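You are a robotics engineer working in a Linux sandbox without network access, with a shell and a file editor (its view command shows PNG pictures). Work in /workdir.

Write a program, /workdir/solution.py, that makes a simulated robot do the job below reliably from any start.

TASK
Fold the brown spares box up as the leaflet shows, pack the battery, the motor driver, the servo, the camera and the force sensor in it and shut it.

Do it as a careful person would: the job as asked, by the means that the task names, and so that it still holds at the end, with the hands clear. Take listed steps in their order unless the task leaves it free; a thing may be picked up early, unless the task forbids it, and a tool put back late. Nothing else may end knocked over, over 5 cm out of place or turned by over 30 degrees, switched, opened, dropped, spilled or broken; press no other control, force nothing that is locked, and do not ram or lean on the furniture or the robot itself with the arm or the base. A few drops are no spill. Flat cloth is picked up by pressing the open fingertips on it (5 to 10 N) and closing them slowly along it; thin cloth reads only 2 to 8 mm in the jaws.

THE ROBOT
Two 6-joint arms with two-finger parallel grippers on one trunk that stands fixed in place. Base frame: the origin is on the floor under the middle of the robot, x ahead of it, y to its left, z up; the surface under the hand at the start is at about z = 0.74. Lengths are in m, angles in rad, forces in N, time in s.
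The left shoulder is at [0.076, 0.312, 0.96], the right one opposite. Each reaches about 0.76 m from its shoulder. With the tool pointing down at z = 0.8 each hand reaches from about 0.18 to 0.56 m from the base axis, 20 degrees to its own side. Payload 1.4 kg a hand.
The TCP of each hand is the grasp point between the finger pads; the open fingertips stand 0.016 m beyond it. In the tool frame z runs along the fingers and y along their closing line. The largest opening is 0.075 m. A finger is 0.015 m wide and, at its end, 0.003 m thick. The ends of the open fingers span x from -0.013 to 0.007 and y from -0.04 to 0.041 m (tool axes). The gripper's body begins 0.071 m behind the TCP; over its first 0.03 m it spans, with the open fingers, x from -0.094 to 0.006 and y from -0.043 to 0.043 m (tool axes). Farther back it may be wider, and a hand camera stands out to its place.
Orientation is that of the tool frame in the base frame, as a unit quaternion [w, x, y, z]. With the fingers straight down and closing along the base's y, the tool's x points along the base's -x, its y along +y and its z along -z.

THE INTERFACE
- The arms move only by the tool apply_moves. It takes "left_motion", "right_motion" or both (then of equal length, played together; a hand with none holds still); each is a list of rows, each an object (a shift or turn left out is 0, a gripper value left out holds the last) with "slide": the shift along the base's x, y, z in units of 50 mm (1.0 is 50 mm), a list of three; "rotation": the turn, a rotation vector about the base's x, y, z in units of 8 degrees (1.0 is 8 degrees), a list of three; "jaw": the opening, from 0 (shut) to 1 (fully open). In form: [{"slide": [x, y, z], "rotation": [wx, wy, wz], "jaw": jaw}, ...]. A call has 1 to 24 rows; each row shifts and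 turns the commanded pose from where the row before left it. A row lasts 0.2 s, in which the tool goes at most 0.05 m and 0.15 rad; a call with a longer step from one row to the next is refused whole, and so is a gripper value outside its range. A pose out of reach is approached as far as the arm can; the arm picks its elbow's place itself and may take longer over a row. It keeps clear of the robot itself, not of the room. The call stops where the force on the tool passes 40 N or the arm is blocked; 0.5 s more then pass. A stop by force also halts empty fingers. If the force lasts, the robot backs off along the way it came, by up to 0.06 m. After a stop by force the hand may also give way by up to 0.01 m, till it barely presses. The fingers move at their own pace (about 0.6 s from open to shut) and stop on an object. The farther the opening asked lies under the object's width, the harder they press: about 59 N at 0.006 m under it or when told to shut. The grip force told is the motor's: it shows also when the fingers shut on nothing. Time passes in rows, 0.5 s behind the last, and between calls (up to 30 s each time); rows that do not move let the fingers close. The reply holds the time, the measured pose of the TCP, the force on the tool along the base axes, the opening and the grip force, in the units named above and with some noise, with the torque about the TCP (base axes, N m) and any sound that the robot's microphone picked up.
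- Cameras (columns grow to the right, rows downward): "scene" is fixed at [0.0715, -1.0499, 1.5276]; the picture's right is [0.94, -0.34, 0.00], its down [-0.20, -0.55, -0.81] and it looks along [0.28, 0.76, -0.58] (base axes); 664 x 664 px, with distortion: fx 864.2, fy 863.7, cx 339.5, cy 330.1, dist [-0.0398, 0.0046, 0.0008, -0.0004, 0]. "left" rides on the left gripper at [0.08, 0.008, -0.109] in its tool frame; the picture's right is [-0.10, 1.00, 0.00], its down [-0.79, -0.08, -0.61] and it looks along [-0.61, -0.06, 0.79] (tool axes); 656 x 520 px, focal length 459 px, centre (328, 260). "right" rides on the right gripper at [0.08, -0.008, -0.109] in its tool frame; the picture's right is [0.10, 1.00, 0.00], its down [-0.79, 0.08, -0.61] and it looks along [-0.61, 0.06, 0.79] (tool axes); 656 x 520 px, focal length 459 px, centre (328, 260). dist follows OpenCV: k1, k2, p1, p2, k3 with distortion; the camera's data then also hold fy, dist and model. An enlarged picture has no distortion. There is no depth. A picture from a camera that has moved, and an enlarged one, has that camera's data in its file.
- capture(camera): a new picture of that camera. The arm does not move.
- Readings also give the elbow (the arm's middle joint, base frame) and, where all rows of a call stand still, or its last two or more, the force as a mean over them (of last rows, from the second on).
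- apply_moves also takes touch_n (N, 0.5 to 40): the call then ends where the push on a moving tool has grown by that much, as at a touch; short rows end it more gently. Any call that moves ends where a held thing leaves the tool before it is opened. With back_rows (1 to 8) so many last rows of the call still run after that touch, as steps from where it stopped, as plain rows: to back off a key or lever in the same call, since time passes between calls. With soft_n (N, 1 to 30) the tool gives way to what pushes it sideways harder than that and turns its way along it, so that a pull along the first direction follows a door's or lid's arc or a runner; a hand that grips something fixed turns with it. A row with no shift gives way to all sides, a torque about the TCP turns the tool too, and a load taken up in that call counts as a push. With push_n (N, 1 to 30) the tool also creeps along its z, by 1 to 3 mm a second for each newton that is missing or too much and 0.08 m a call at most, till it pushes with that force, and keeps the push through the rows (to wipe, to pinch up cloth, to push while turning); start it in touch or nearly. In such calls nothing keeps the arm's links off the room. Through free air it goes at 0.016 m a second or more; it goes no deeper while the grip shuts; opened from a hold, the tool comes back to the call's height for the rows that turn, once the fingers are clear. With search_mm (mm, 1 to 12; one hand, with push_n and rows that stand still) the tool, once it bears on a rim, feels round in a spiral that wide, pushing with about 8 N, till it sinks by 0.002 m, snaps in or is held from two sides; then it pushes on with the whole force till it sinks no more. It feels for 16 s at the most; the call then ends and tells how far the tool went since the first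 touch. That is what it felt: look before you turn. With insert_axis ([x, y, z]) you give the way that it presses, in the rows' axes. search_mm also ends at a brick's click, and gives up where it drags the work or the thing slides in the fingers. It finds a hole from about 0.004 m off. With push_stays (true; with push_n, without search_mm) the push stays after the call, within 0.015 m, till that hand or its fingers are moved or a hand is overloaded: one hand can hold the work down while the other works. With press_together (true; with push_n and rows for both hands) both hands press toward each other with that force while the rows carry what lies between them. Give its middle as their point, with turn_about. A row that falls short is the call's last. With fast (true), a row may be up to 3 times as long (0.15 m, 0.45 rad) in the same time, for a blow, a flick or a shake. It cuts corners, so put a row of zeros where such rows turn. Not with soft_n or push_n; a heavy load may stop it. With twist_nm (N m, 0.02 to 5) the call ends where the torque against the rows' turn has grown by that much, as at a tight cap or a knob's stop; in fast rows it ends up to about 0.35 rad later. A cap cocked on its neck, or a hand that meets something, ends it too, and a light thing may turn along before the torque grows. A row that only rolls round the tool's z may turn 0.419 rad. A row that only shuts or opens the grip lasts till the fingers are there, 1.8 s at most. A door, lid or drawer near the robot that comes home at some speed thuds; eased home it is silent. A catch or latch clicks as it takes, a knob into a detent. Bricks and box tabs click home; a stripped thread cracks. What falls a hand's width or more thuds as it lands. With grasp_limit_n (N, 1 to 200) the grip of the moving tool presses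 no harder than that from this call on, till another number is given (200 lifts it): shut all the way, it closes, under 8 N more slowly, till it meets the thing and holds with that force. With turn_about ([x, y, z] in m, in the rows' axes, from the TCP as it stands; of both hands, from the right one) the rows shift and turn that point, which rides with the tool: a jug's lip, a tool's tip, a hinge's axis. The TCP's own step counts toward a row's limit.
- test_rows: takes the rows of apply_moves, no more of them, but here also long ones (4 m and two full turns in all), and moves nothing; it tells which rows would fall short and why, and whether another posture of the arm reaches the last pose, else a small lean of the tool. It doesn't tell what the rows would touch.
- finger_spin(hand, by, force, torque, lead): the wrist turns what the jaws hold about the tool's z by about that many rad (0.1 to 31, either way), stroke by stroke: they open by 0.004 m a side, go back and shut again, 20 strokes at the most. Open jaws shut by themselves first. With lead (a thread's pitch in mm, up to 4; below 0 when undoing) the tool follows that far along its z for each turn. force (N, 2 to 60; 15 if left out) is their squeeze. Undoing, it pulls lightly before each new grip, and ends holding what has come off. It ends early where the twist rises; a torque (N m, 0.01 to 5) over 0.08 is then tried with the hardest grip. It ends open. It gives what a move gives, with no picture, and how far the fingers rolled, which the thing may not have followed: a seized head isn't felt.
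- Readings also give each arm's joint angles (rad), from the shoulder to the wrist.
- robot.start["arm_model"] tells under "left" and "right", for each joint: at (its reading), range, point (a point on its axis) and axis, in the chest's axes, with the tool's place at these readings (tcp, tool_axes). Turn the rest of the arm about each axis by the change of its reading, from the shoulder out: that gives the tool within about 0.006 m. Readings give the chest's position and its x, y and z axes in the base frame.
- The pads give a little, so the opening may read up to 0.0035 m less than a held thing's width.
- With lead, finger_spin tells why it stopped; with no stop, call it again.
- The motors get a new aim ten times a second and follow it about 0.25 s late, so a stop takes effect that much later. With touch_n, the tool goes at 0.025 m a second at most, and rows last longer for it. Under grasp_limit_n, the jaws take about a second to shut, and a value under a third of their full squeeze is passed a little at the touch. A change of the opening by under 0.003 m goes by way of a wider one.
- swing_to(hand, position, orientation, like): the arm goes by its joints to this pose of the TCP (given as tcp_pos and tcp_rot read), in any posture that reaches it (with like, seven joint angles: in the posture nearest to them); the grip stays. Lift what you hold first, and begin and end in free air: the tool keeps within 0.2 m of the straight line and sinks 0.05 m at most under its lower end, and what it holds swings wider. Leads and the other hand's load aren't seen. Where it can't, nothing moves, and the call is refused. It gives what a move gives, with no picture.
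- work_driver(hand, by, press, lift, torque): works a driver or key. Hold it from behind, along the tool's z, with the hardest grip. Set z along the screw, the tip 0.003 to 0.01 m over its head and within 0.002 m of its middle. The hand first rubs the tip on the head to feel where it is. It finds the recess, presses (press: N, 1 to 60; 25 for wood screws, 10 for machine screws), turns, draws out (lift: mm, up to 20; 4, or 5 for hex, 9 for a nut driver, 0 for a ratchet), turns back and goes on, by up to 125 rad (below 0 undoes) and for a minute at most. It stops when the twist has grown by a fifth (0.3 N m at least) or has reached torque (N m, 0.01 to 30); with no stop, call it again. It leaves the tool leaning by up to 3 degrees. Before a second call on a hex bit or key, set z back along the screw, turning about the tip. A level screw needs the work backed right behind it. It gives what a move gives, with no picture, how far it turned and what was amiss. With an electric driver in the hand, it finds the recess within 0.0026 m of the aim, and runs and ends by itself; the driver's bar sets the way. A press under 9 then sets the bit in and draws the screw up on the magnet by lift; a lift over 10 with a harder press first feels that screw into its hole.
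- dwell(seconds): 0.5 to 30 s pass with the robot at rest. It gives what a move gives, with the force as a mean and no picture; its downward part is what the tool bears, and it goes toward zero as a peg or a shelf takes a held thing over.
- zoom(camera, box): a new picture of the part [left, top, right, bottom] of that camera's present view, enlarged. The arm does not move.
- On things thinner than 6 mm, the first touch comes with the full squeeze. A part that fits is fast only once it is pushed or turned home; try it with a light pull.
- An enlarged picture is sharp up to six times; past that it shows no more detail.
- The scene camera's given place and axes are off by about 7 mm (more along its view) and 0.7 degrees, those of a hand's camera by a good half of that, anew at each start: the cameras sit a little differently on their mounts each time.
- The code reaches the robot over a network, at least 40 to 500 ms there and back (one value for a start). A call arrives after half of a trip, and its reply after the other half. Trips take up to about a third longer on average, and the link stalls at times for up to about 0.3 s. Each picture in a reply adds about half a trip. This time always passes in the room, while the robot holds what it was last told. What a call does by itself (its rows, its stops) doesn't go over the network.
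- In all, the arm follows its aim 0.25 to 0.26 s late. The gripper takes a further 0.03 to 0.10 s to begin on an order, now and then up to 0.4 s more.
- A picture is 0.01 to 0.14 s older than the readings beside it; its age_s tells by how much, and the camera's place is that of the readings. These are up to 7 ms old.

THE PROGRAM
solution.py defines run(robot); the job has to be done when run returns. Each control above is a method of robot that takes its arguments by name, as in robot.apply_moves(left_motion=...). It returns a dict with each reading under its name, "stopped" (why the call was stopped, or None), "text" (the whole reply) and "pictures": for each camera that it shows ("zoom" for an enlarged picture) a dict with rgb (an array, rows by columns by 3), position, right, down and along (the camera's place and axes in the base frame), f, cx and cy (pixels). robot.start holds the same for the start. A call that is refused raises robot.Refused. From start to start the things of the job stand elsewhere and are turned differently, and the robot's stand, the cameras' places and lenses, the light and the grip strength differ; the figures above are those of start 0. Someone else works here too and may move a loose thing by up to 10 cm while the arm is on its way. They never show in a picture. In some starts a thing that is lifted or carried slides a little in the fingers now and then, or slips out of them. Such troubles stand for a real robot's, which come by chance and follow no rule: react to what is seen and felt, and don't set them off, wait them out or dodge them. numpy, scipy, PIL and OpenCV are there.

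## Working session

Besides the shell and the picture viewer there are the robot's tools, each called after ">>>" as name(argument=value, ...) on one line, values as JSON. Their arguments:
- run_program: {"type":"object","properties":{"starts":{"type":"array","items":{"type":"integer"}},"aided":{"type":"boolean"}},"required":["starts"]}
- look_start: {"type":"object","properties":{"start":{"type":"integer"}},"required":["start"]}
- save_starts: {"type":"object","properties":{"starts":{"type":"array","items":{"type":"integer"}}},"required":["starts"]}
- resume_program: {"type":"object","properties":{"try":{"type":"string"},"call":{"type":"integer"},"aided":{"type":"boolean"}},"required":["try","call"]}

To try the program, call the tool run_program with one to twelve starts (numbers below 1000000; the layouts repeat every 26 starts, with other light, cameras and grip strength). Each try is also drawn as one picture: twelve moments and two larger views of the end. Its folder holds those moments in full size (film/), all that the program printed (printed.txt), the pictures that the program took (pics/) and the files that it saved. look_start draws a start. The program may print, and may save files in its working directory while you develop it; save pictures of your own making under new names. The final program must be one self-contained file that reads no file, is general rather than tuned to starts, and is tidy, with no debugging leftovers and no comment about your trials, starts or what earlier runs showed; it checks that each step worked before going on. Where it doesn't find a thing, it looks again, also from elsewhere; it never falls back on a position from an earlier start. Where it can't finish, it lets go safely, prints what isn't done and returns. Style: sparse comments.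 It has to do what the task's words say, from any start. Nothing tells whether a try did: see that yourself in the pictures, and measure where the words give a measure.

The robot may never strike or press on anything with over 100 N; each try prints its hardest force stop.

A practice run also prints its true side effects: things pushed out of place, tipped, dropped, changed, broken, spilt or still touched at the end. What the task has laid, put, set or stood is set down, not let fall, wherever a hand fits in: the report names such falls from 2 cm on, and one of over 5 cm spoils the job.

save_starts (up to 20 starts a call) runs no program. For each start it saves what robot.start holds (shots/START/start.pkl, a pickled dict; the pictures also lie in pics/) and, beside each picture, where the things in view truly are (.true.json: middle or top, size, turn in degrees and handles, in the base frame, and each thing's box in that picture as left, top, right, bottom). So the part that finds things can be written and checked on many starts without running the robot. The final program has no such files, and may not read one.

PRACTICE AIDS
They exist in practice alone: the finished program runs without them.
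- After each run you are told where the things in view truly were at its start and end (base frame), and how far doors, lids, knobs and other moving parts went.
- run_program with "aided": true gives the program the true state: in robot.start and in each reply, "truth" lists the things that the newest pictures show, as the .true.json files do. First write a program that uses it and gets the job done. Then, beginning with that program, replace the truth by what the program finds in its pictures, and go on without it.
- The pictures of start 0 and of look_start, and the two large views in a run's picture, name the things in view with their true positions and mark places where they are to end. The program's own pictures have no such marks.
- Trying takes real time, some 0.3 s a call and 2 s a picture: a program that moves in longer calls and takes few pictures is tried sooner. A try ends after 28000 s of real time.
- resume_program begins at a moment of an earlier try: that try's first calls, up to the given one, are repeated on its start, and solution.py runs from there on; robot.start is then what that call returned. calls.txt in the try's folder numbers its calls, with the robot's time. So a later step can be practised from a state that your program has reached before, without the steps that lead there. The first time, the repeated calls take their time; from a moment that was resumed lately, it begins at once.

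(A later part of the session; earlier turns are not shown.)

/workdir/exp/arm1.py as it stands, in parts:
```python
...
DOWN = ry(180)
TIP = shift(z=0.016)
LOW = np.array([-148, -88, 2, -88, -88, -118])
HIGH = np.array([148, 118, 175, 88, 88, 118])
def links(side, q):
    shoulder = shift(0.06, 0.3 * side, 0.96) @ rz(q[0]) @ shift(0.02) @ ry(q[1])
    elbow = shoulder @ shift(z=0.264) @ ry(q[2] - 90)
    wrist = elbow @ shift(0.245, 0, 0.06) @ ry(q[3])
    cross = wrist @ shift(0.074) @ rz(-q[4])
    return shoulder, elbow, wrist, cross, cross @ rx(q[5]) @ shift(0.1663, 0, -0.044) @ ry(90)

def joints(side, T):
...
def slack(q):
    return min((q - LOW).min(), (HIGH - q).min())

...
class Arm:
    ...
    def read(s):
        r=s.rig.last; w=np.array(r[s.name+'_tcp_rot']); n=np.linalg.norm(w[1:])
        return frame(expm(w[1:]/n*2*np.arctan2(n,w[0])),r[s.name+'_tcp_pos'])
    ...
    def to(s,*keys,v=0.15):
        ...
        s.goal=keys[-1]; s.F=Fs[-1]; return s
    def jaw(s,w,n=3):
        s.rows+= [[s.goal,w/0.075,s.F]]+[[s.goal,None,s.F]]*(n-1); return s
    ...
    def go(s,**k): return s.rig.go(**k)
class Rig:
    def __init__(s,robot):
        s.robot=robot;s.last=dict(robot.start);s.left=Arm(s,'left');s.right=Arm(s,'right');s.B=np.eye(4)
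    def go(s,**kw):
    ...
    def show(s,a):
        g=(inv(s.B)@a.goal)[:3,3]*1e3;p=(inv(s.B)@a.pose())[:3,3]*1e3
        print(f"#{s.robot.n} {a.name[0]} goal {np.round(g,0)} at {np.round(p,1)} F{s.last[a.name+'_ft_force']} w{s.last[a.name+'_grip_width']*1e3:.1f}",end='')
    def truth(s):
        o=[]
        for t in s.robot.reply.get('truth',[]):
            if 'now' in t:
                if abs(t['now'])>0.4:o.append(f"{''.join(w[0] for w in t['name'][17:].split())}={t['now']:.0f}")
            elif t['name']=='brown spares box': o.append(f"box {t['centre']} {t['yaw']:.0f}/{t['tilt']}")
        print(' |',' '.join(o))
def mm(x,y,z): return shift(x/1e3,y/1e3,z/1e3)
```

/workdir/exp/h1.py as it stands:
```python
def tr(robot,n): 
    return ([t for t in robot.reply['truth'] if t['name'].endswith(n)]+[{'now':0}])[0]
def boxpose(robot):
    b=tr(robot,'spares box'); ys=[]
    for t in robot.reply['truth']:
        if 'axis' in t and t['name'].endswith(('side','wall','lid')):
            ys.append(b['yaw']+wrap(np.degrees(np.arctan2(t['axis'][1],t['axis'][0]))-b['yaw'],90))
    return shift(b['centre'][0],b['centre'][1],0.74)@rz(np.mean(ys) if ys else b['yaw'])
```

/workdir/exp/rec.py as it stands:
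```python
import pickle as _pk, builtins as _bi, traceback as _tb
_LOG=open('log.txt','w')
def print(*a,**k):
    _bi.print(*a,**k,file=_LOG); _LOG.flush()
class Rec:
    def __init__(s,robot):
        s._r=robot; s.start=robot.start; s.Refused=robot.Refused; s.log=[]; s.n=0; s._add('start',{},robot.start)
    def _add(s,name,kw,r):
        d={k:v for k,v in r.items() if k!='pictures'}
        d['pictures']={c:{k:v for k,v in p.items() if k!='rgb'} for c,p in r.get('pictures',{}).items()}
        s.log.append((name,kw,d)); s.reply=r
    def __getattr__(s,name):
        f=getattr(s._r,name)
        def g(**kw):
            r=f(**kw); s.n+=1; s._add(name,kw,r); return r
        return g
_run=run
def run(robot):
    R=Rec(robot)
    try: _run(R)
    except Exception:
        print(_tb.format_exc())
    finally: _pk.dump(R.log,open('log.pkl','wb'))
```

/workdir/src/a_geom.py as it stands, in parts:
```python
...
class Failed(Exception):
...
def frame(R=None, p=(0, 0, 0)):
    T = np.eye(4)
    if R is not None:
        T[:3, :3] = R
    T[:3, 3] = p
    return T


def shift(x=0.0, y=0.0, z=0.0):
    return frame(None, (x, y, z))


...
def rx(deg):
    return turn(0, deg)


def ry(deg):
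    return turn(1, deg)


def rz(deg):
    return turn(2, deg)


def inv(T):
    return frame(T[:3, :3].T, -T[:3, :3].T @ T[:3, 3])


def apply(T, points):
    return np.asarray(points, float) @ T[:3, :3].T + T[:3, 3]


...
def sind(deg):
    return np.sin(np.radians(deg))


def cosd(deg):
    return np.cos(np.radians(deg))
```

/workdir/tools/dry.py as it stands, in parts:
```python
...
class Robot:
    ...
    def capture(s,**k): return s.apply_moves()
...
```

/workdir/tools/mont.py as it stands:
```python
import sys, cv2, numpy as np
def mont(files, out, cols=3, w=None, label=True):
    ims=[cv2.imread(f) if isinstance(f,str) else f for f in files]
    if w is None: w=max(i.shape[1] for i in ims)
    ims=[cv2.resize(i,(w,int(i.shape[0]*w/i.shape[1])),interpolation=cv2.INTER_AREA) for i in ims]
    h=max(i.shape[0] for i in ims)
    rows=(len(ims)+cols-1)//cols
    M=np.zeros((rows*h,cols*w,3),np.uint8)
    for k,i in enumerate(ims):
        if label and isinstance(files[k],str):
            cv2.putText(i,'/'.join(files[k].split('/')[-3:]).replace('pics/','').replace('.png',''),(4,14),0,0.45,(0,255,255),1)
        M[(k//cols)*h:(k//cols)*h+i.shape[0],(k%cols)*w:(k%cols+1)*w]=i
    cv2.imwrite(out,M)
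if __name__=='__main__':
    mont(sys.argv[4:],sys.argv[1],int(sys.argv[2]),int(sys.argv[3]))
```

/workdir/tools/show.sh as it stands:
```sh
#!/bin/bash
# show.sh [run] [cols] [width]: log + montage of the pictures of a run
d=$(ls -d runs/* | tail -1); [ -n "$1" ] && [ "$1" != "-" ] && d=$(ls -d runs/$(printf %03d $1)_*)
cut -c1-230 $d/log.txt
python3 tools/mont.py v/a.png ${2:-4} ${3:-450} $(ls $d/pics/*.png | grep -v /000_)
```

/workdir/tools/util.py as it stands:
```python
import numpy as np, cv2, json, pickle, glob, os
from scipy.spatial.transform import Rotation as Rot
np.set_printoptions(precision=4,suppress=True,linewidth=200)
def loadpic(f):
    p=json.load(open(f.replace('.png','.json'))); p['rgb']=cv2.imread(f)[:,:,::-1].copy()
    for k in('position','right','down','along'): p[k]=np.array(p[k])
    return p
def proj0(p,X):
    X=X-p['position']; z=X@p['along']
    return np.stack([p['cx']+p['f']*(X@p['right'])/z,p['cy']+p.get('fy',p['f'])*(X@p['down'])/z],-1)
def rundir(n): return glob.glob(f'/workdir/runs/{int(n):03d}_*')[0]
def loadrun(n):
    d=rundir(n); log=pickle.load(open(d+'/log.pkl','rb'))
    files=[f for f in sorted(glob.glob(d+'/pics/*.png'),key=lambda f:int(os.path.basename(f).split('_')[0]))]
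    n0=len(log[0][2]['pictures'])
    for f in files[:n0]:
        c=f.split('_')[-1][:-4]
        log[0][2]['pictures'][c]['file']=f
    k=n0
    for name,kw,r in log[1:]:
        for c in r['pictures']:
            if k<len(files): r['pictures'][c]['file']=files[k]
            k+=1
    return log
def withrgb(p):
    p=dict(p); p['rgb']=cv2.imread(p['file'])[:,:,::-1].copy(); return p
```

```bash
cd /workdir && tools/show.sh - 5 380
```

```text
#1 l goal [350. 298. 857.] at [357.1 314.7 838.5] F[-3.0, -1.7, 0.6] w0.1#1 r goal [475. -37. 822.] at [474.9 -39.3 818.7] F[0.1, 0.7, -0.9] w74.5 | box [0.342, 0.026, 0.741] -8/0 rs=49
rest 49.3
#3 r goal [ 95. -30.  23.] at [ 88.4 -32.   29.4] F[-1.8, -1.8, 9.7] w1.9 | box [0.33, 0.029, 0.741] -9/0 rs=78
#4 r goal [ 82. -30.  21.] at [ 87.3 -27.9  26. ] F[-6.7, 1.2, 18.2] w2.1 | box [0.348, 0.032, 0.742] -9/0 rs=116
#7 r goal [104. -30.  70.] at [104.  -30.5  66.9] F[-5.2, -1.1, -0.7] w74.8 | box [0.35, 0.033, 0.741] -9/0 rs=62
rest 62.5
#9 r goal [ 95. -30.  23.] at [ 94.  -29.4  26. ] F[0.8, 1.1, 4.4] w2.0 | box [0.344, 0.033, 0.741] -8/0 rs=79
#10 r goal [ 76. -30.  17.] at [ 78.1 -29.3  18.4] F[-2.7, 1.9, 8.8] w2.1 | box [0.351, 0.035, 0.742] -8/0 rs=136 rfe=-1 rbe=-1
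#13 r goal [104. -30.  70.] at [104.6 -30.7  69.9] F[3.9, 2.4, 0.1] w75.1 | box [0.354, 0.035, 0.741] -8/0 rs=74 rfe=-1 rbe=-1
rest 74.0
#15 r goal [ 95. -30.  23.] at [ 95.1 -30.6  23. ] F[0.8, 0.2, 1.3] w1.9 | box [0.351, 0.036, 0.741] -8/0 rs=79 rfe=-1 rbe=-1
#16 r goal [ 76. -30.  17.] at [ 77.4 -30.6  16.4] F[-1.5, 1.5, 8.6] w1.9 | box [0.352, 0.037, 0.742] -8/0 rs=135 rfe=-1 rbe=-1
#18 r goal [104. -30.  70.] at [ 99.6 -33.8  74.6] F[6.6, 4.1, -0.6] w75.3 | box [0.356, 0.042, 0.741] -7/0 rs=80 rfe=-1 rbe=-1
rest 80.3
Traceback (most recent call last):
  File "solution.py", line 235, in run
    try: _run(R)
         ~~~~^^^
  File "solution.py", line 210, in run
    R.to(P(a,70)).to(P(a,22),v=0.06).jaw(0,5).go(grasp_limit_n=200)
    ~~~~~~~~~~~~~~~~~~~~~~~~~~~~~~~~~~~~~~~~~~~~^^^^^^^^^^^^^^^^^^^
  File "solution.py", line 156, in go
    def go(s,**k): return s.rig.go(**k)
                          ~~~~~~~~^^^^^
  File "solution.py", line 168, in go
    C=a.order(T,F); r={'slide':((C[:3,3]-a.sent[:3,3])/0.05).tolist(),'rotation':(logm(C[:3,:3]@a.sent[:3,:3].T)/np.radians(8)).tolist()}
  File "solution.py", line 140, in order
    if slack(q)<0: raise Failed(f'{s.name} reach {q}')
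                   ^^^^^^^^^^^^^^^^^^^^^^^^^^^^^^^^^^^
<run_path>.Failed: right reach [ 33.9267  73.7427  15.0406  91.9357 -18.0162 -49.2775]
```

View /workdir/v/a.png

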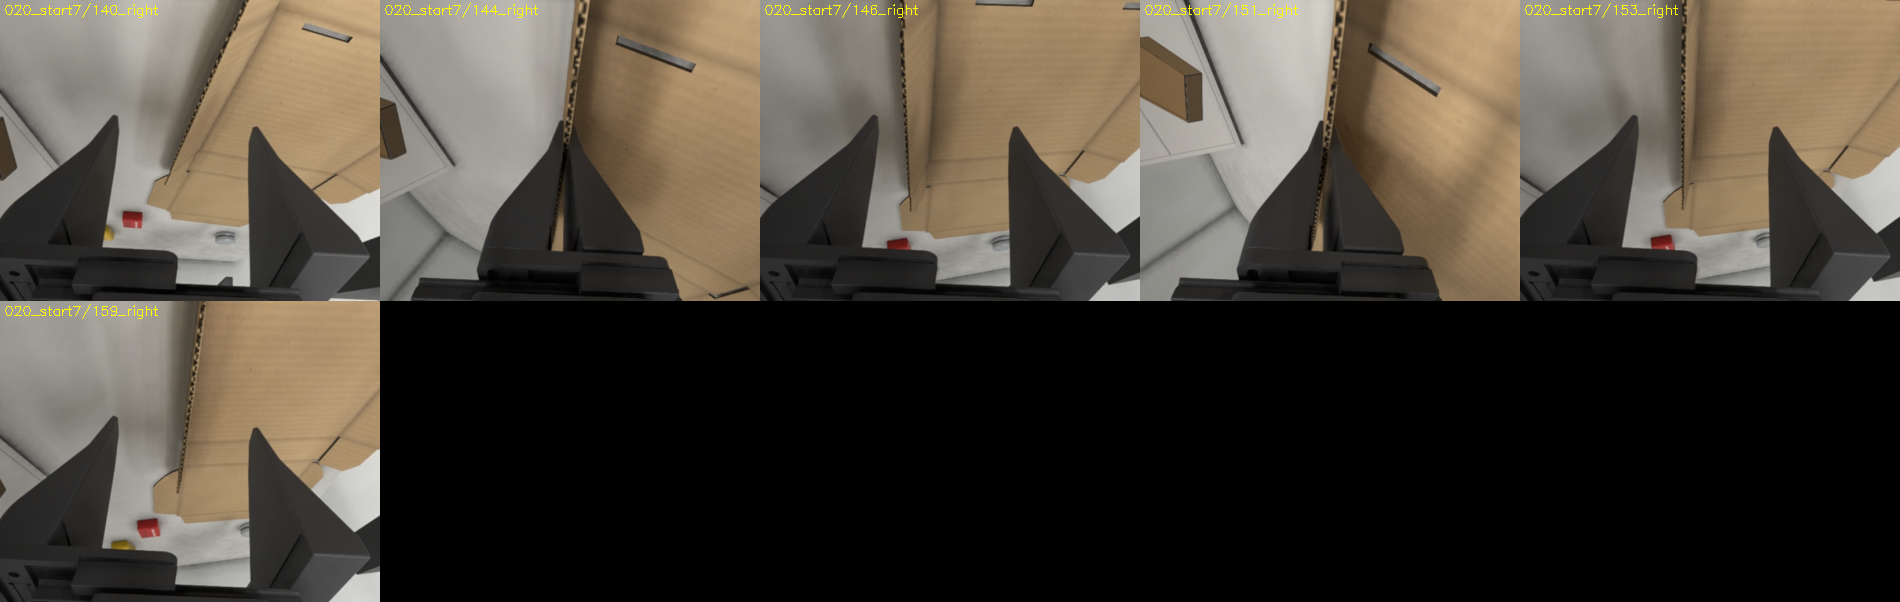

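```bash
cd /workdir && tail -n 5 runs/020*/calls.txt | cut -c1-100; cat > exp/e8.py <<'E'
def run(robot):
    g=Rig(robot);L,R=g.left,g.right
    for top,hold in ((45,90),(45,300),(60,1),(70,1)):
        robot.capture(camera='right')
        B=g.B=boxpose(robot);Rb=B[:3,:3]
        a0=tr(robot,'right side')['now']; print('rest',a0)
        def P(a,r): return B@mm(91.5,-50,1.5)@ry(90-a)@mm(0,0,r)@rx(20)@rz(90)@DOWN
        a=max(a0,85)
        R.to(P(a,60)).to(P(a,22),v=0.06).jaw(0,5).go(grasp_limit_n=200)
        R.to(*[(P(b,22),(0,0,-6)) for b in np.linspace(a,90+top,8)],v=0.04).go()
        for i in range(0,hold,30): r=robot.dwell(seconds=min(hold,30)); print(r['right_torque'],end='')
        R.to(*[P(b,22) for b in np.linspace(90+top,a,8)],v=0.04).jaw(0.075,3).to(P(a,60)).go()
    for i in range(3): robot.dwell(seconds=30); g.truth()
E
cat src/a_geom.py exp/arm1.py exp/h1.py exp/e8.py exp/rec.py > solution.py && python3 tools/dry.py 0.36 0.045 20| tail -n 2
```

```text
120 308.8 s apply_moves
121 310.9 s apply_moves
122 341.5 s dwell
123 345.5 s apply_moves
124 345.6 s capture
 | box [0.36, 0.045, 0.741] -7/0 rs=80 rfe=-1 rbe=-1
 | box [0.36, 0.045, 0.741] -7/0 rs=80 rfe=-1 rbe=-1
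```

>>> resume_program(try="020_start7", call=123, aided=true)

```text
start 7: the program ran to its end; ended at 880 s after 34 calls; force stops 0; side effects: none; picture: runs/021_start7/film.png
truly, at the start (base frame, m): brown spares box middle [0.429, -0.003, 0.741], turned 4.0 degrees; battery middle [0.605, 0.455, 0.749], turned 95.0 degrees; brown spares box inside top [0.428, -0.001, 0.743], turned 4.0 degrees; motor driver middle [0.534, 0.351, 0.749], turned -92.0 degrees; servo middle [0.293, -0.195, 0.75], turned -96.0 degrees; camera middle [0.519, -0.249, 0.75], turned -110.0 degrees; force sensor middle [0.336, 0.433, 0.749], turned -4.0 degrees; brown spares box left lid wing middle [0.309, 0.209, 0.741], turned to 0.0 degrees (shut 90.0, open 0.0); brown spares box lid middle [0.415, 0.213, 0.741], turned to 0.0 degrees (shut 90.0, open 0.0); brown spares box left back ear middle [0.306, 0.099, 0.741], turned to 0.0 degrees (shut 90.0, open 0.0); brown spares box lid flap middle [0.408, 0.313, 0.741], turned to 0.0 degrees (shut 90.0, open 0.0); brown spares box back wall middle [0.421, 0.107, 0.741], turned to -0.0 degrees (shut 90.0, open 0.0); brown spares box right lid wing middle [0.52, 0.223, 0.741], turned to 0.0 degrees (shut 90.0, open 0.0); brown spares box left side middle [0.313, -0.011, 0.741], turned to 0.0 degrees (shut 90.0, open 0.0); brown spares box right back ear middle [0.537, 0.114, 0.741], turned to 0.0 degrees (shut 90.0, open 0.0); top tool chest drawer middle [0.611, -0.7, 0.872], slid to 0.0 (shut 0.0, open 0.375)
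truly, at the end (base frame, m): brown spares box middle [0.371, 0.046, 0.742], turned -6.0 degrees; battery middle [0.605, 0.455, 0.749], turned 95.0 degrees; brown spares box inside top [0.371, 0.048, 0.743], turned -6.0 degrees; motor driver middle [0.534, 0.351, 0.749], turned -92.0 degrees; camera middle [0.519, -0.249, 0.75], turned -110.0 degrees; force sensor middle [0.336, 0.433, 0.749], turned -4.0 degrees; brown spares box right front ear middle [0.459, -0.075, 0.765], turned to -16.2 degrees (shut 90.0, open 0.0); brown spares box right side middle [0.462, 0.036, 0.766], turned to 88.0 degrees (shut 90.0, open 0.0); brown spares box lid flap middle [0.404, 0.362, 0.741], turned to 0.0 degrees (shut 90.0, open 0.0); brown spares box front wall middle [0.359, -0.064, 0.742], turned to 0.3 degrees (shut 90.0, open 0.0); brown spares box lid middle [0.393, 0.261, 0.741], turned to 0.0 degrees (shut 90.0, open 0.0); brown spares box left lid wing middle [0.288, 0.275, 0.742], turned to 0.4 degrees (shut 90.0, open 0.0); brown spares box wall top middle [0.356, -0.091, 0.742], turned to -0.0 degrees (shut 90.0, open 0.0); brown spares box inner wall middle [0.353, -0.118, 0.742], turned to -0.0 degrees (shut 90.0, open 0.0); brown spares box right back ear middle [0.481, 0.144, 0.765], turned to -16.4 degrees (shut 90.0, open 0.0); brown spares box right lid wing middle [0.498, 0.253, 0.742], turned to 0.0 degrees (shut 90.0, open 0.0)
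truly, parts that move: brown spares box left lid wing turns from 90 (shut) to 0 (open) degrees: 0 at the start, 0 to 0.4 on the way, 0.4 at the end; brown spares box lid turns from 90 (shut) to 0 (open) degrees: 0 at the start, -0.2 to 0.1 on the way, 0 at the end; brown spares box left back ear turns from 90 (shut) to 0 (open) degrees: 0 at the start, 0 to 0.6 on the way, 0.6 at the end; brown spares box lid flap turns from 90 (shut) to 0 (open) degrees: 0 at the start, 0 to 0 on the way, 0 at the end; brown spares box back wall turns from 90 (shut) to 0 (open) degrees: -0 at the start, -0.5 to 0.2 on the way, 0 at the end; brown spares box right lid wing turns from 90 (shut) to 0 (open) degrees: 0 at the start, 0 to 0.1 on the way, 0 at the end; brown spares box left side turns from 90 (shut) to 0 (open) degrees: 0 at the start, 0 to 27.1 on the way, 27.1 at the end; brown spares box right back ear turns from 90 (shut) to 0 (open) degrees: 0 at the start, -35.2 to 0 on the way, -16.4 at the end
```

```bash
cd /workdir; tools/show.sh - 5 380
```

```text
rest 80.3
#2 r goal [ 93. -50.  23.] at [ 96.7 -46.   31.8] F[-3.5, -1.5, 1.1] w2.2 | box [0.356, 0.042, 0.742] -7/0 rs=86 rfe=-1 rbe=-1
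#3 r goal [ 76. -50.  17.] at [ 76.9 -46.4  22.2] F[0.7, 0.9, 6.6] w2.2 | box [0.359, 0.042, 0.742] -6/0 rs=136 rfe=-2 rbe=-2
[-0.04, 0.0, 0.03][-0.03, 0.05, 0.07][0.02, 0.0, 0.08]#7 r goal [ 97. -50.  61.] at [100.4 -47.3  65.6] F[-0.4, 0.8, -1.7] w74.9 | box [0.36, 0.042, 0.742] -7/0 rs=81 rfe=-1 rbe=-1
rest 81.3
#9 r goal [ 93. -50.  23.] at [ 97.2 -47.1  31.6] F[0.1, 0.6, 3.4] w1.9 | box [0.359, 0.042, 0.741] -7/0 rs=86 rfe=-1 rbe=-1
#10 r goal [ 76. -50.  17.] at [ 78.  -46.7  22.5] F[-0.3, 1.3, 6.4] w1.9 | box [0.363, 0.041, 0.742] -6/0 rs=136 rfe=-2 rbe=-2
[-0.04, 0.03, 0.05][-0.02, 0.05, 0.03][0.0, 0.05, 0.06][0.0, 0.02, 0.07][0.03, -0.02, 0.04][0.01, 0.02, 0.05][0.03, 0.01, 0.05][0.04, 0.02, 0.0][-0.02, 0.01, 0.02][0.03, -0.02, 0.05]#21 r goal [ 97. -50.  61.] at [ 99.7 -48.   64.
rest 81.4
#23 r goal [ 93. -50.  23.] at [ 95.4 -48.5  30.9] F[1.0, 0.9, 2.0] w2.1 | box [0.363, 0.043, 0.742] -6/0 rs=86 rfe=-1 rbe=-1
#24 r goal [ 72. -50.  12.] at [ 75.3 -47.6  19.8] F[0.4, 2.1, 11.1] w4.5 | box [0.367, 0.042, 0.742] -5/0 rs=143 rfe=-8 rbe=-8
[0.09, 0.7, 0.01]#26 r goal [ 97. -50.  61.] at [100.5 -48.8  63.7] F[-0.3, 0.2, -1.3] w75.1 | box [0.368, 0.044, 0.742] -6/0 rs=85 rfe=-9 rbe=-9
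rest 85.1
#28 r goal [ 93. -50.  23.] at [ 96.5 -47.1  30.2] F[0.8, 0.7, 2.4] w2.1 | box [0.368, 0.043, 0.742] -6/0 rs=86 rfe=-9 rbe=-9
#29 r goal [ 71. -50.   9.] at [ 72.9 -45.9  18.2] F[0.1, 2.7, 12.2] w6.5 | box [0.37, 0.044, 0.742] -5/0 rs=147 rfe=-20 rbe=-20 bw=-0
[0.19, 0.93, 0.08]#31 r goal [ 97. -50.  61.] at [ 99.6 -48.1  65.4] F[5.9, 3.2, -1.0] w74.9 | box [0.371, 0.046, 0.742] -6/0 rfe=-16 rs=88 rbe=-16
 | box [0.371, 0.046, 0.742] -6/0 rfe=-16 rs=88 rbe=-16
 | box [0.371, 0.046, 0.742] -6/0 rfe=-16 rs=88 rbe=-16
 | box [0.371, 0.046, 0.742] -6/0 rfe=-16 rs=88 rbe=-16
```

```bash
cd /workdir && python3 - <<'E'
s=open('exp/arm1.py').read()
s=s.replace("if slack(q)<0: raise Failed(f'{s.name} reach {q}')","""if slack(q)<-14: raise Failed(f'{s.name} reach {q}')
        s.worst=min(getattr(s,'worst',99),slack(q)); q=np.clip(q,LOW,HIGH)""")
s=s.replace("""print(f"#{s.robot.n} {a.name[0]} goal {np.round(g,0)} at {np.round(p,1)} F{s.last[a.name+'_ft_force']} w{s.last[a.name+'_grip_width']*1e3:.1f}",end='')""",
"""f=lambda v:','.join(f'{x:.0f}' for x in v)
        print(f"#{s.robot.n} {a.name[0]} {f(g)} d {f(p-g)} F {f(s.last[a.name+'_ft_force'])} w{s.last[a.name+'_grip_width']*1e3:.1f} "+(f'LIM{a.worst:.0f} ' if a.worst<0 else ''),end='');a.worst=99""")
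s=s.replace("""o.append(f"box {t['centre']} {t['yaw']:.0f}/{t['tilt']}")""","""o.append(f"box {t['centre'][0]*1e3:.0f},{t['centre'][1]*1e3:.0f},{t['yaw']:.0f}"+(f"/tilt{t['tilt']}" if t['tilt'] else ''))""")
s=s.replace("""if abs(t['now'])>0.4:o.append(""","""if abs(t['now']-s.ang.get(t['name'],0))>0.9:s.ang[t['name']]=t['now'];o.append(""")
s=s.replace("s.B=np.eye(4)","s.B=np.eye(4);s.ang={}")
s=s.replace("    def jaw(s,w,n=3):","""    def travel(s,T,h=0.04):
        a,b=(joints(s.side,X@inv(TIP)) for X in(s.goal,T))
        return s.to(*[shift(z=h*min(1,4*u,4-4*u))@links(s.side,a+u*(b-a))[-1]@TIP for u in np.linspace(0,1,9)[1:-1]],T)
    def jaw(s,w,n=3):""").replace("/0.65","/0.6")
open('exp/arm1.py','w').write(s)
E
cat >> exp/h1.py <<'E'
HINGE={'right side':(91.5,0,0,48),'left side':(-91.5,0,180,48),'right lid wing':(87.3,230,0,39.7),'left lid wing':(-87.3,230,180,39.7),'lid flap':(0,297.7,90,39.8),'wall top':(0,-134.5,-90,53)}
def look(g,A):
    g.robot.capture(camera=A.name); g.B=boxpose(g.robot); return g.B
def lift(g,A,name,along,psi,cam,out,top,hold,first=35,tries=5,off=0):
    x,y,d,W=HINGE[name]
    def H(): return g.B@mm(x,y,1.5)@rz(d)@mm(off,along,0)
    O=rx(psi)@rz(90*cam)@DOWN
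    A.jaw(0.07,1).travel(H()@mm(25,0,65)@O).go()
    for k in range(tries):
        look(g,A)
        a=tr(g.robot,name)['now']+(tr(g.robot,'inner wall')['now'] if name=='wall top' else 0)
        def P(lean,w,z=2.5): return H()@mm(-3,0,z)@ry(-lean)@mm(w/2,0,0)@O
        def G(a,r=W-24): return H()@ry(90-a)@mm(0,0,r)@O
        if a<6:
            w=W+12; f=14
            A.jaw(w/1e3,1).to(P(-2,w,15)).to(P(-2,w),v=0.04).to((P(-2,w),(0,0,-f)),v=0.04).jaw(0,3).go(grasp_limit_n=15)
            for lean in (8,20,first):
                w=g.last[A.name+'_grip_width']*1e3; f+=0.7*(23-g.last[A.name+'_ft_force'][2])
                A.to((P(lean,w),(0,0,-f)),v=0.04).go()
            A.jaw(0.07,1).to(P(lean-10,60,12),v=0.06).to(P(0,60,60)).go()
            continue
        w=W*cosd(a+out)+14
        T=P(-out,w,max(3,w*sind(out)+1))
        A.jaw(w/1e3,1).to(T@mm(0,0,-45)).to(T,v=0.06).jaw(0,3).go(grasp_limit_n=200)
        w=g.last[A.name+'_grip_width']*1e3
        if w<5:
            A.to(*[(H()@ry(-b)@inv(H())@G(90-out,12),(0,0,-6)) for b in np.linspace(0,top-90+out,8)],v=0.06).go()
            g.robot.dwell(seconds=hold)
            A.to(*[G(b,12) for b in np.linspace(top,90,8)],v=0.06).jaw(0.05,2).to(G(90,70)).go()
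            return
        g.B=boxpose(g.robot)
        A.to(*[(H()@ry(-b)@inv(H())@T,(0,0,-6)) for b in np.linspace(0,top-90+out,8)],v=0.06).go()
        A.jaw(0.07,2).to(P(20,60,25),P(0,60,60)).go()
E
cat > exp/e9.py <<'E'
def run(robot):
    g=Rig(robot);L,R=g.left,g.right
    look(g,R)
    lift(g,R,'left side',50,-8,-1,20,133,10)
    lift(g,R,'right side',-50,18,1,8,133,10,off=2)
    look(g,R)
E
cat > mk <<'E'
#!/bin/bash
cat src/a_geom.py exp/arm1.py exp/h1.py exp/$1.py exp/rec.py > solution.py; shift; python3 tools/dry.py "$@" | tail -n 2; grep LIM /tmp/log.txt | cut -c1-80
E
chmod +x mk; ./mk e9 0.369 0.013 16
```

```text
AssertionError
```

>>> resume_program(try="017_start7", call=7, aided=true)

```text
start 7: the program ran to its end; ended at 158 s after 52 calls; force stops 2, the hardest at 40 N; side effects: none; picture: runs/022_start7/film.png
truly, at the start (base frame, m): brown spares box middle [0.429, -0.003, 0.741], turned 4.0 degrees; battery middle [0.605, 0.455, 0.749], turned 95.0 degrees; brown spares box inside top [0.428, -0.001, 0.743], turned 4.0 degrees; motor driver middle [0.534, 0.351, 0.749], turned -92.0 degrees; servo middle [0.293, -0.195, 0.75], turned -96.0 degrees; camera middle [0.519, -0.249, 0.75], turned -110.0 degrees; force sensor middle [0.336, 0.433, 0.749], turned -4.0 degrees; brown spares box left lid wing middle [0.309, 0.209, 0.741], turned to 0.0 degrees (shut 90.0, open 0.0); brown spares box lid middle [0.415, 0.213, 0.741], turned to 0.0 degrees (shut 90.0, open 0.0); brown spares box left back ear middle [0.306, 0.099, 0.741], turned to 0.0 degrees (shut 90.0, open 0.0); brown spares box lid flap middle [0.408, 0.313, 0.741], turned to 0.0 degrees (shut 90.0, open 0.0); brown spares box back wall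 middle [0.421, 0.107, 0.741], turned to -0.0 degrees (shut 90.0, open 0.0); brown spares box right lid wing middle [0.52, 0.223, 0.741], turned to 0.0 degrees (shut 90.0, open 0.0); brown spares box left side middle [0.313, -0.011, 0.741], turned to 0.0 degrees (shut 90.0, open 0.0); brown spares box right back ear middle [0.537, 0.114, 0.741], turned to 0.0 degrees (shut 90.0, open 0.0); top tool chest drawer middle [0.611, -0.7, 0.872], slid to 0.0 (shut 0.0, open 0.375)
truly, at the end (base frame, m): brown spares box middle [0.254, 0.052, 0.741], turned -15.0 degrees; battery middle [0.605, 0.455, 0.749], turned 95.0 degrees; brown spares box inside top [0.254, 0.053, 0.743], turned -15.0 degrees; motor driver middle [0.534, 0.351, 0.749], turned -92.0 degrees; servo middle [0.27, -0.202, 0.75], turned -52.0 degrees; camera middle [0.519, -0.249, 0.75], turned -110.0 degrees; force sensor middle [0.336, 0.433, 0.749], turned -4.0 degrees; brown spares box right side middle [0.365, 0.021, 0.745], turned to 8.6 degrees (shut 90.0, open 0.0); brown spares box right front ear middle [0.335, -0.087, 0.746], turned to 1.0 degrees (shut 90.0, open 0.0); brown spares box right back ear middle [0.394, 0.128, 0.746], turned to 1.0 degrees (shut 90.0, open 0.0); brown spares box front wall middle [0.224, -0.055, 0.742], turned to 0.5 degrees (shut 90.0, open 0.0); brown spares box wall top middle [0.217, -0.081, 0.742], turned to 0.1 degrees (shut 90.0, open 0.0); brown spares box inner wall middle [0.21, -0.107, 0.742], turned to -0.0 degrees (shut 90.0, open 0.0); brown spares box back wall middle [0.283, 0.159, 0.741], turned to -0.0 degrees (shut 90.0, open 0.0); brown spares box lid middle [0.311, 0.26, 0.741], turned to 0.0 degrees (shut 90.0, open 0.0); brown spares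 box right lid wing middle [0.414, 0.235, 0.742], turned to 1.4 degrees (shut 90.0, open 0.0)
truly, parts that move: brown spares box left lid wing turns from 90 (shut) to 0 (open) degrees: 0 at the start, 0 to 0 on the way, 0 at the end; brown spares box lid turns from 90 (shut) to 0 (open) degrees: 0 at the start, -0.1 to 0 on the way, 0 at the end; brown spares box left back ear turns from 90 (shut) to 0 (open) degrees: 0 at the start, 0 to 0.3 on the way, 0.2 at the end; brown spares box lid flap turns from 90 (shut) to 0 (open) degrees: 0 at the start, 0 to 0 on the way, 0 at the end; brown spares box back wall turns from 90 (shut) to 0 (open) degrees: -0 at the start, -0 to 0.6 on the way, -0 at the end; brown spares box right lid wing turns from 90 (shut) to 0 (open) degrees: 0 at the start, 0 to 1.4 on the way, 1.4 at the end; brown spares box left side turns from 90 (shut) to 0 (open) degrees: 0 at the start, 0 to 39.6 on the way, 13.8 at the end; brown spares box right back ear turns from 90 (shut) to 0 (open) degrees: 0 at the start, 0 to 1.1 on the way, 1 at the end
```

```bash
cd /workdir; tools/show.sh - 5 380
```

```text
#2 r -117,-50,66 d -1,2,3 F 1,2,2 w70.5  | box 369,13,2
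#4 r -118,-50,3 d 2,-1,0 F -6,-1,14 w55.4  | box 368,13,2
#5 r -116,-50,8 d 8,-2,-2 F -1,1,22 w37.4  | box 367,13,2
#6 r -106,-50,10 d 9,-0,-4 F 0,0,22 w10.8  | box 366,13,2
#7 r -93,-50,7 d 0,0,-3 F 2,0,21 w0.1  | box 364,13,2
#8 r -119,-50,61 d -0,-2,2 F 3,3,-1 w70.0  | box 365,13,2
#10 r -118,-50,3 d 2,-2,1 F -2,-1,12 w48.4  | box 362,12,2
#11 r -112,-50,7 d -3,-2,0 F -5,-0,25 w48.0  | box 362,12,2 ls=12
#12 r -111,-50,12 d -3,-3,0 F -2,2,24 w46.6  | box 362,12,2 ls=24
#13 r -108,-50,17 d -3,-3,1 F -3,-1,21 w43.9  | box 362,12,2 ls=40
#14 r -119,-50,61 d -1,1,2 F -0,-1,-1 w70.1  | box 364,13,2 ls=14
   !! ["right hand out of reach, approached as far as the arm can: row 5 (row 5: the arm would meet the robot's body; short by 0.004 m and 0.07 rad)"]
#16 r -126,-54,57 d 0,0,0 F 1,3,-1 w54.1  | box 364,13,2
#17 r -93,-50,26 d 6,3,-1 F -1,-2,9 w53.8  | box 364,13,2
#18 r -119,-50,61 d 1,-0,2 F 3,1,-1 w69.7  | box 363,13,2
   !! ["right hand out of reach, approached as far as the arm can: row 5 (row 5: the arm would meet the robot's body; short by 0.003 m and 0.07 rad)"]
#20 r -125,-55,58 d 0,0,0 F 1,2,-1 w53.7  | box 363,13,2
#21 r -93,-50,26 d 3,2,-1 F 0,-1,10 w53.3  | box 363,13,2
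#22 r -119,-50,61 d -1,-1,0 F 3,3,-1 w70.3  | box 362,12,2
   !! ["right hand out of reach, approached as far as the arm can: row 5 (row 5: the arm would meet the robot's body; short by 0.004 m and 0.087 rad)"]
#24 r -125,-54,56 d 0,0,0 F 1,3,-0 w54.4  | box 362,12,2
#25 r -93,-50,26 d 2,3,-0 F -1,0,9 w54.0  | box 362,12,2
#26 r -118,-50,61 d -2,-1,1 F 3,2,-1 w70.0  | box 362,12,2
#27 r 119,-50,66 d -3,-0,2 F -5,-3,-0 w70.0  | box 362,12,2
#29 r 120,-50,3 d -7,-1,-2 F 3,0,22 w55.9  | box 363,12,2
#30 r 118,-50,8 d -7,-1,-3 F 1,-0,25 w55.3  | box 363,12,2 rs=12
#31 r 116,-50,13 d -15,-3,-7 F -2,0,18 w18.1  | box 367,11,3 rs=3
   !! ['stops so far: 1, the hardest at 40 N', 'stopped in row 3 (right hand): the force on the tool passed its limit at 40 N (the readings are from after the stop); the commanded pose is now the measured one']
#32 r 98,-51,7 d 0,0,0 F -3,-1,2 w0.0  | box 371,11,3
   !! ['stops so far: 1, the hardest at 40 N']
#33 r 121,-50,61 d -2,-1,-1 F -1,0,2 w70.1  | box 364,13,2
   !! ['stops so far: 1, the hardest at 40 N']
#35 r 120,-50,3 d -5,-3,-4 F 1,-0,26 w52.7  | box 367,13,3
   !! ['stops so far: 1, the hardest at 40 N']
#36 r 117,-50,8 d -2,-3,-3 F 2,-2,25 w52.2  | box 367,13,3 rs=15
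   !! ['stops so far: 1, the hardest at 40 N']
#37 r 115,-50,13 d -1,-2,-2 F -1,-1,24 w50.6  | box 367,13,3 rs=29
   !! ['stops so far: 1, the hardest at 40 N']
#38 r 111,-50,19 d -3,-3,-8 F 1,-0,8 w20.6  | box 368,13,3 rs=9
   !! ['stops so far: 1, the hardest at 40 N']
#39 r 120,-50,61 d -1,-1,-2 F -5,-2,1 w70.1  | box 359,14,1
   !! ['stops so far: 1, the hardest at 40 N']
#41 r 120,-50,7 d 2,-3,8 F 1,-2,15 w13.2  | box 349,14,2 rfe=1 rs=25
   !! ['stops so far: 2, the hardest at 40 N', 'stopped in row 5 (right hand): the force on the tool passed its limit at 40 N (the readings are from after the stop); the commanded pose is now the measured one']
#42 r 150,-44,23 d 0,0,0 F -6,-4,2 w0.0  | box 344,19,0/tilt3 rs=2
   !! ['stops so far: 2, the hardest at 40 N']
#43 r 120,-50,61 d -2,-0,-3 F -5,-2,-0 w70.4  | box 350,19,2 rs=8
   !! ['stops so far: 2, the hardest at 40 N']
#45 r 120,-50,7 d 2,1,9 F 0,-2,14 w13.0  | box 340,19,2 rs=25 fw=1
   !! ['stops so far: 2, the hardest at 40 N']
#46 r 113,-50,33 d -14,-8,-19 F -2,-2,3 w0.0  | box 310,23,-5 rs=9 rbe=1
   !! ['stops so far: 2, the hardest at 40 N']
#47 r 120,-50,61 d -2,-0,-2 F -7,-4,-0 w70.3  | box 301,33,-8 rlw=1
   !! ['stops so far: 2, the hardest at 40 N']
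#49 r 120,-50,7 d 1,2,6 F 3,-2,12 w11.4  | box 289,34,-7 rs=17
   !! ['stops so far: 2, the hardest at 40 N']
#50 r 114,-51,34 d -11,-7,-15 F -0,-1,1 w0.0  | box 262,43,-13 rs=10
   !! ['stops so far: 2, the hardest at 40 N']
#51 r 121,-50,61 d -0,1,-2 F -4,-2,-0 w69.9  | box 254,52,-15 rs=9
```

```bash
cd /workdir && python3 - <<'E'
import cv2,numpy as np,glob
ims=[]
for f in ['runs/019_start7/pics/130_right.png','shots/3/pics/000_left.png']:
    im=cv2.imread(f); im=(255*(im/255.)**0.6).astype(np.uint8)
    ims.append(cv2.resize(im,None,fx=1.45,fy=1.45,interpolation=cv2.INTER_CUBIC))
cv2.imwrite('v/a.png',np.hstack(ims))
E
```

```text
(no output)
```

View /workdir/v/a.png

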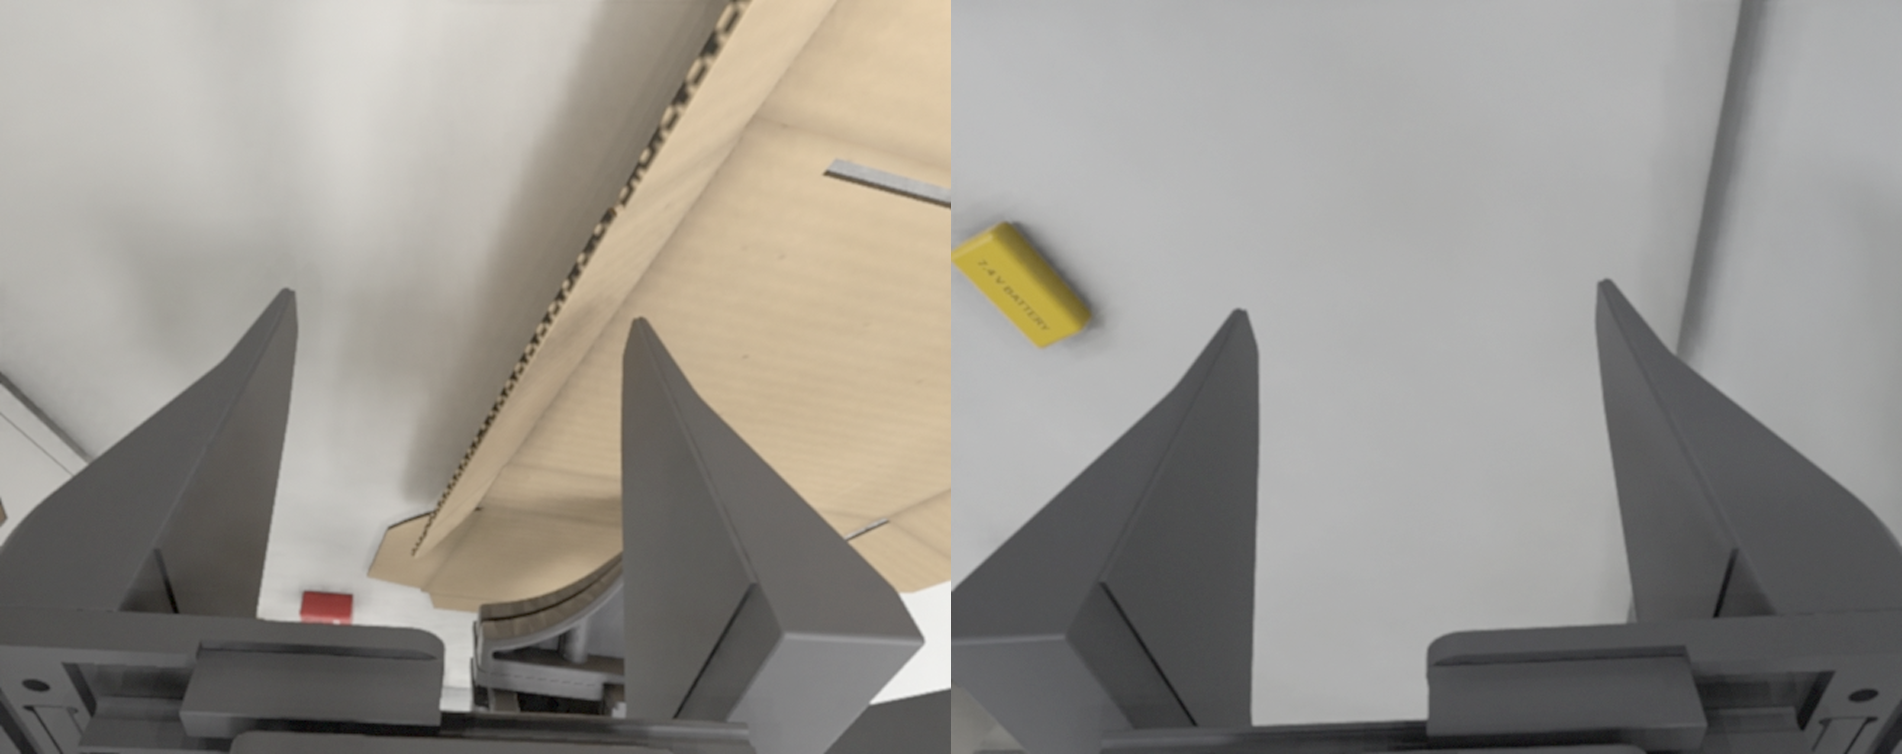

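```bash
cd /workdir && cat > /tmp/t.py <<'E'
import sys; sys.path.insert(0,'tools')
from util import *
exec(open('src/a_geom.py').read())
def tip(rgb,u,v):
    x0,y0=int(u)-40,int(v)-40
    g=cv2.resize(rgb[y0:y0+90,x0:x0+80,0].astype(np.float32),None,fx=4,fy=4,interpolation=cv2.INTER_CUBIC)
    lo,hi=np.percentile(g[-40:],10),np.median(g[:160])
    n,lab=cv2.connectedComponents((g<(lo+hi)/2).astype(np.uint8))
    m=lab==np.argmax(np.bincount(lab[-1])[1:])+1
    ys,xs=np.nonzero(m); top=np.argmax(m.sum(1)>=10)
    k=ys<top+8
    return np.array([x0+(xs[k].mean()+.5)/4,y0+top/4]),m[top+80].sum()/4,lo,hi
A=[]
for s in range(13):
    st=pickle.load(open(f'shots/{s}/start.pkl','rb'))
    for h in('right','left'):
        p={k:np.array(x) for k,x in st['pictures'][h].items()};w=st[h+'_tcp_rot']
        T=frame(Rot.from_quat(w[1:]+w[:1]).as_matrix(),st[h+'_tcp_pos']);C=inv(T)@frame(np.c_[p['right'],p['down'],p['along']],p['position'])
        y=st[h+'_grip_width']/2+0.0008
        uv=proj0(p,apply(T,[[.006,-y,.016],[.006,y,.016]]))
        r=[tip(p['rgb'],*q) for q in uv]; d=np.array([x[0] for x in r])-uv
        A.append(np.r_[d.mean(0)*[1 if h=='right' else -1,1],d[1,0]-d[0,0],(d[1,1]-d[0,1])*(1 if h=='right' else -1)])
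        print(s,h[0],np.round(C[:3,3]*1e3,1),np.round(uv.ravel()),np.round(A[-1],1),np.round([x[1:] for x in r]).ravel())
print(np.median(A,0),np.mean(A,0),np.std(A,0))
E
python3 /tmp/t.py; cat shots/3/pics/000_left.json; cat shots/3/pics/000_scene.json
```

```text
0 r [  81.4   -8.6 -109.5] [209. 197. 450. 217.] [-7.4 -2.4  2.3  0.8] [ 26.  42. 134.  28.  41. 117.]
0 l [  79.4    8.2 -109.2] [206. 212. 448. 191.] [-17.3 -14.4  33.1  51.6] [ 28.  43. 162.  14.  49. 145.]
{"position": [0.2572, 0.5143, 1.0614], "right": [0.0906, 0.9959, 0.0087], "down": [0.7851, -0.0768, 0.6146], "along": [0.6127, -0.0489, -0.7889], "f": 459.0, "cx": 328.0, "cy": 260.0, "age_s": 0.02}{"position": [0.274, -0.7801, 1.4622], "right": [0.9678, -0.2518, 0.0], "down": [-0.1653, -0.6353, -0.7543], "along": [0.19, 0.73, -0.6565], "f": 570.2, "cx": 339.5, "cy": 330.1, "fy": 569.9, "dist": [-0.0398, 0.0046, 0.0008, -0.0004, 0], "model": "radial", "age_s": 0.074}Traceback (most recent call last):
  File "/tmp/t.py", line 21, in <module>
    r=[tip(p['rgb'],*q) for q in uv]; d=np.array([x[0] for x in r])-uv
       ~~~^^^^^^^^^^^^^
  File "/tmp/t.py", line 12, in tip
    return np.array([x0+(xs[k].mean()+.5)/4,y0+top/4]),m[top+80].sum()/4,lo,hi
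                                                       ~^^^^^^^^
IndexError: index 432 is out of bounds for axis 0 with size 360
```

```bash
cd /workdir && sed -i 's/m\[top+80\]/m[min(top+80,359)]/; s/np.round(uv.ravel())/np.round((uv+d).ravel())/' /tmp/t.py; python3 /tmp/t.py
```

```text
0 r [  81.4   -8.6 -109.5] [201. 194. 444. 214.] [-7.4 -2.4  2.3  0.8] [ 26.  42. 134.  28.  41. 117.]
0 l [  79.4    8.2 -109.2] [207. 223. 482. 151.] [-17.3 -14.4  33.1  51.6] [ 28.  43. 162.  14.  49. 145.]
1 r [  80.5   -6.8 -109.6] [178. 241. 452. 208.] [ -9.5  21.2  32.1 -53.4] [  6.  49.  47.  29.  53. 178.]
1 l [  79.5    7.  -109.5] [211. 204. 459. 183.] [-4.7 -8.3  6.1 -0.2] [ 27.  40.  95.  27.  45. 151.]
2 r [  78.9   -7.7 -109.8] [202. 180. 449. 202.] [-2.1 -8.8  5.1  2.5] [ 28.  38. 148.  28.  41. 126.]
2 l [  81.2    7.6 -109.5] [204. 215. 463. 155.] [ -4.1 -21.6  18.4  38.7] [ 28.  43. 172.  14.  46. 136.]
3 r [  79.    -6.9 -109.9] [242. 184. 456. 226.] [ 23.9   6.5 -27.3  22.1] [  4.  51. 195.  29.  55. 145.]
3 l [  81.4    7.  -109.3] [199. 213. 452. 192.] [ 5.5 -3.3 12.9  0.1] [ 29.  38. 146.  27.  44. 134.]
4 r [  79.2   -8.1 -109.9] [201. 199. 454. 222.] [-1.6 11.1 10.7  3. ] [ 27.  40. 130.  29.  40. 108.]
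4 l [  81.     8.3 -109.2] [211. 221. 461. 199.] [-9.   4.1 10.1  2. ] [ 28.  50. 144.  28.  54. 165.]
5 r [  80.    -6.6 -109.8] [198. 174. 457. 198.] [  3.2 -17.   17.7   2. ] [ 28.  51. 171.  30.  53. 139.]
5 l [  80.4    6.4 -109.7] [213. 216. 456. 196.] [-1.4  1.5  1.8 -0.3] [ 28.  53. 169.  29.  57. 165.]
6 r [  79.3   -8.8 -109.7] [197. 202. 456. 225.] [-4.8 12.1 16.5  3. ] [ 27.  42. 143.  29.  41. 117.]
6 l [  80.7    9.2 -109.3] [190. 218. 460. 195.] [-1.   0.6 29.6  2.5] [ 30.  41. 150.  28.  48. 147.]
7 r [  81.2   -6.6 -110. ] [197. 200. 419. 176.] [-16.3 -17.7 -18.1 -44.8] [13. 37. 49.  6. 32. 40.]
7 l [  79.1    6.6 -109.4] [217. 216. 462. 197.] [-8.4  5.1  2.  -0.5] [ 28.  46. 151.  27.  50. 132.]
8 r [  79.8   -6.8 -109.6] [196. 195. 432. 215.] [-11.3   2.3  -5.7   0.6] [ 26.  47. 161.  26.  46. 128.]
8 l [  80.1    6.6 -109.2] [205. 222. 452. 200.] [3.2 6.9 5.9 0.5] [ 28.  46. 134.  26.  45. 122.]
9 r [  80.3   -9.2 -109.6] [175. 194. 434. 216.] [-26.8   1.   18.1   2.4] [ 14.  51. 152.  28.  41. 126.]
9 l [  80.2    8.9 -109.2] [221. 218. 478. 198.] [-24.4   3.5  15.2   0.3] [ 27.  46. 134.  16.  58. 125.]
10 r [  79.1   -8.8 -109.9] [181. 199. 441. 221.] [-20.7  10.8  18.8   1.1] [ 38.  24. 104.  28.  47. 148.]
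10 l [  80.8    9.1 -109.5] [207. 224. 444. 204.] [-1.   8.7 -2.6  0.9] [ 28.  42. 157.  25.  47. 156.]
11 r [  79.    -6.5 -110.1] [216. 185. 463. 207.] [15.2 -3.6  4.2  1.2] [ 26.  38. 183.  30.  45. 119.]
11 l [  81.1    7.1 -109.2] [203. 215. 454. 195.] [ 2.9 -1.6  9.9 -0.5] [ 47.  35. 142.  27.  39. 134.]
12 r [  81.4   -7.7 -109.8] [179. 189. 442. 210.] [-17.2  -5.8  24.6   0.8] [ 80.  55. 154.  28.  49. 177.]
12 l [  78.4    8.  -109.2] [213. 220. 457. 200.] [-7.9 11.6  0.5 -0.1] [ 28.  60. 178.  27.  64. 191.]
[-4.7488  1.2258 10.0063  0.8661] [-5.4986  0.0955  9.3088  1.4037] [11.1583 10.1706 13.7506 19.1237]
```

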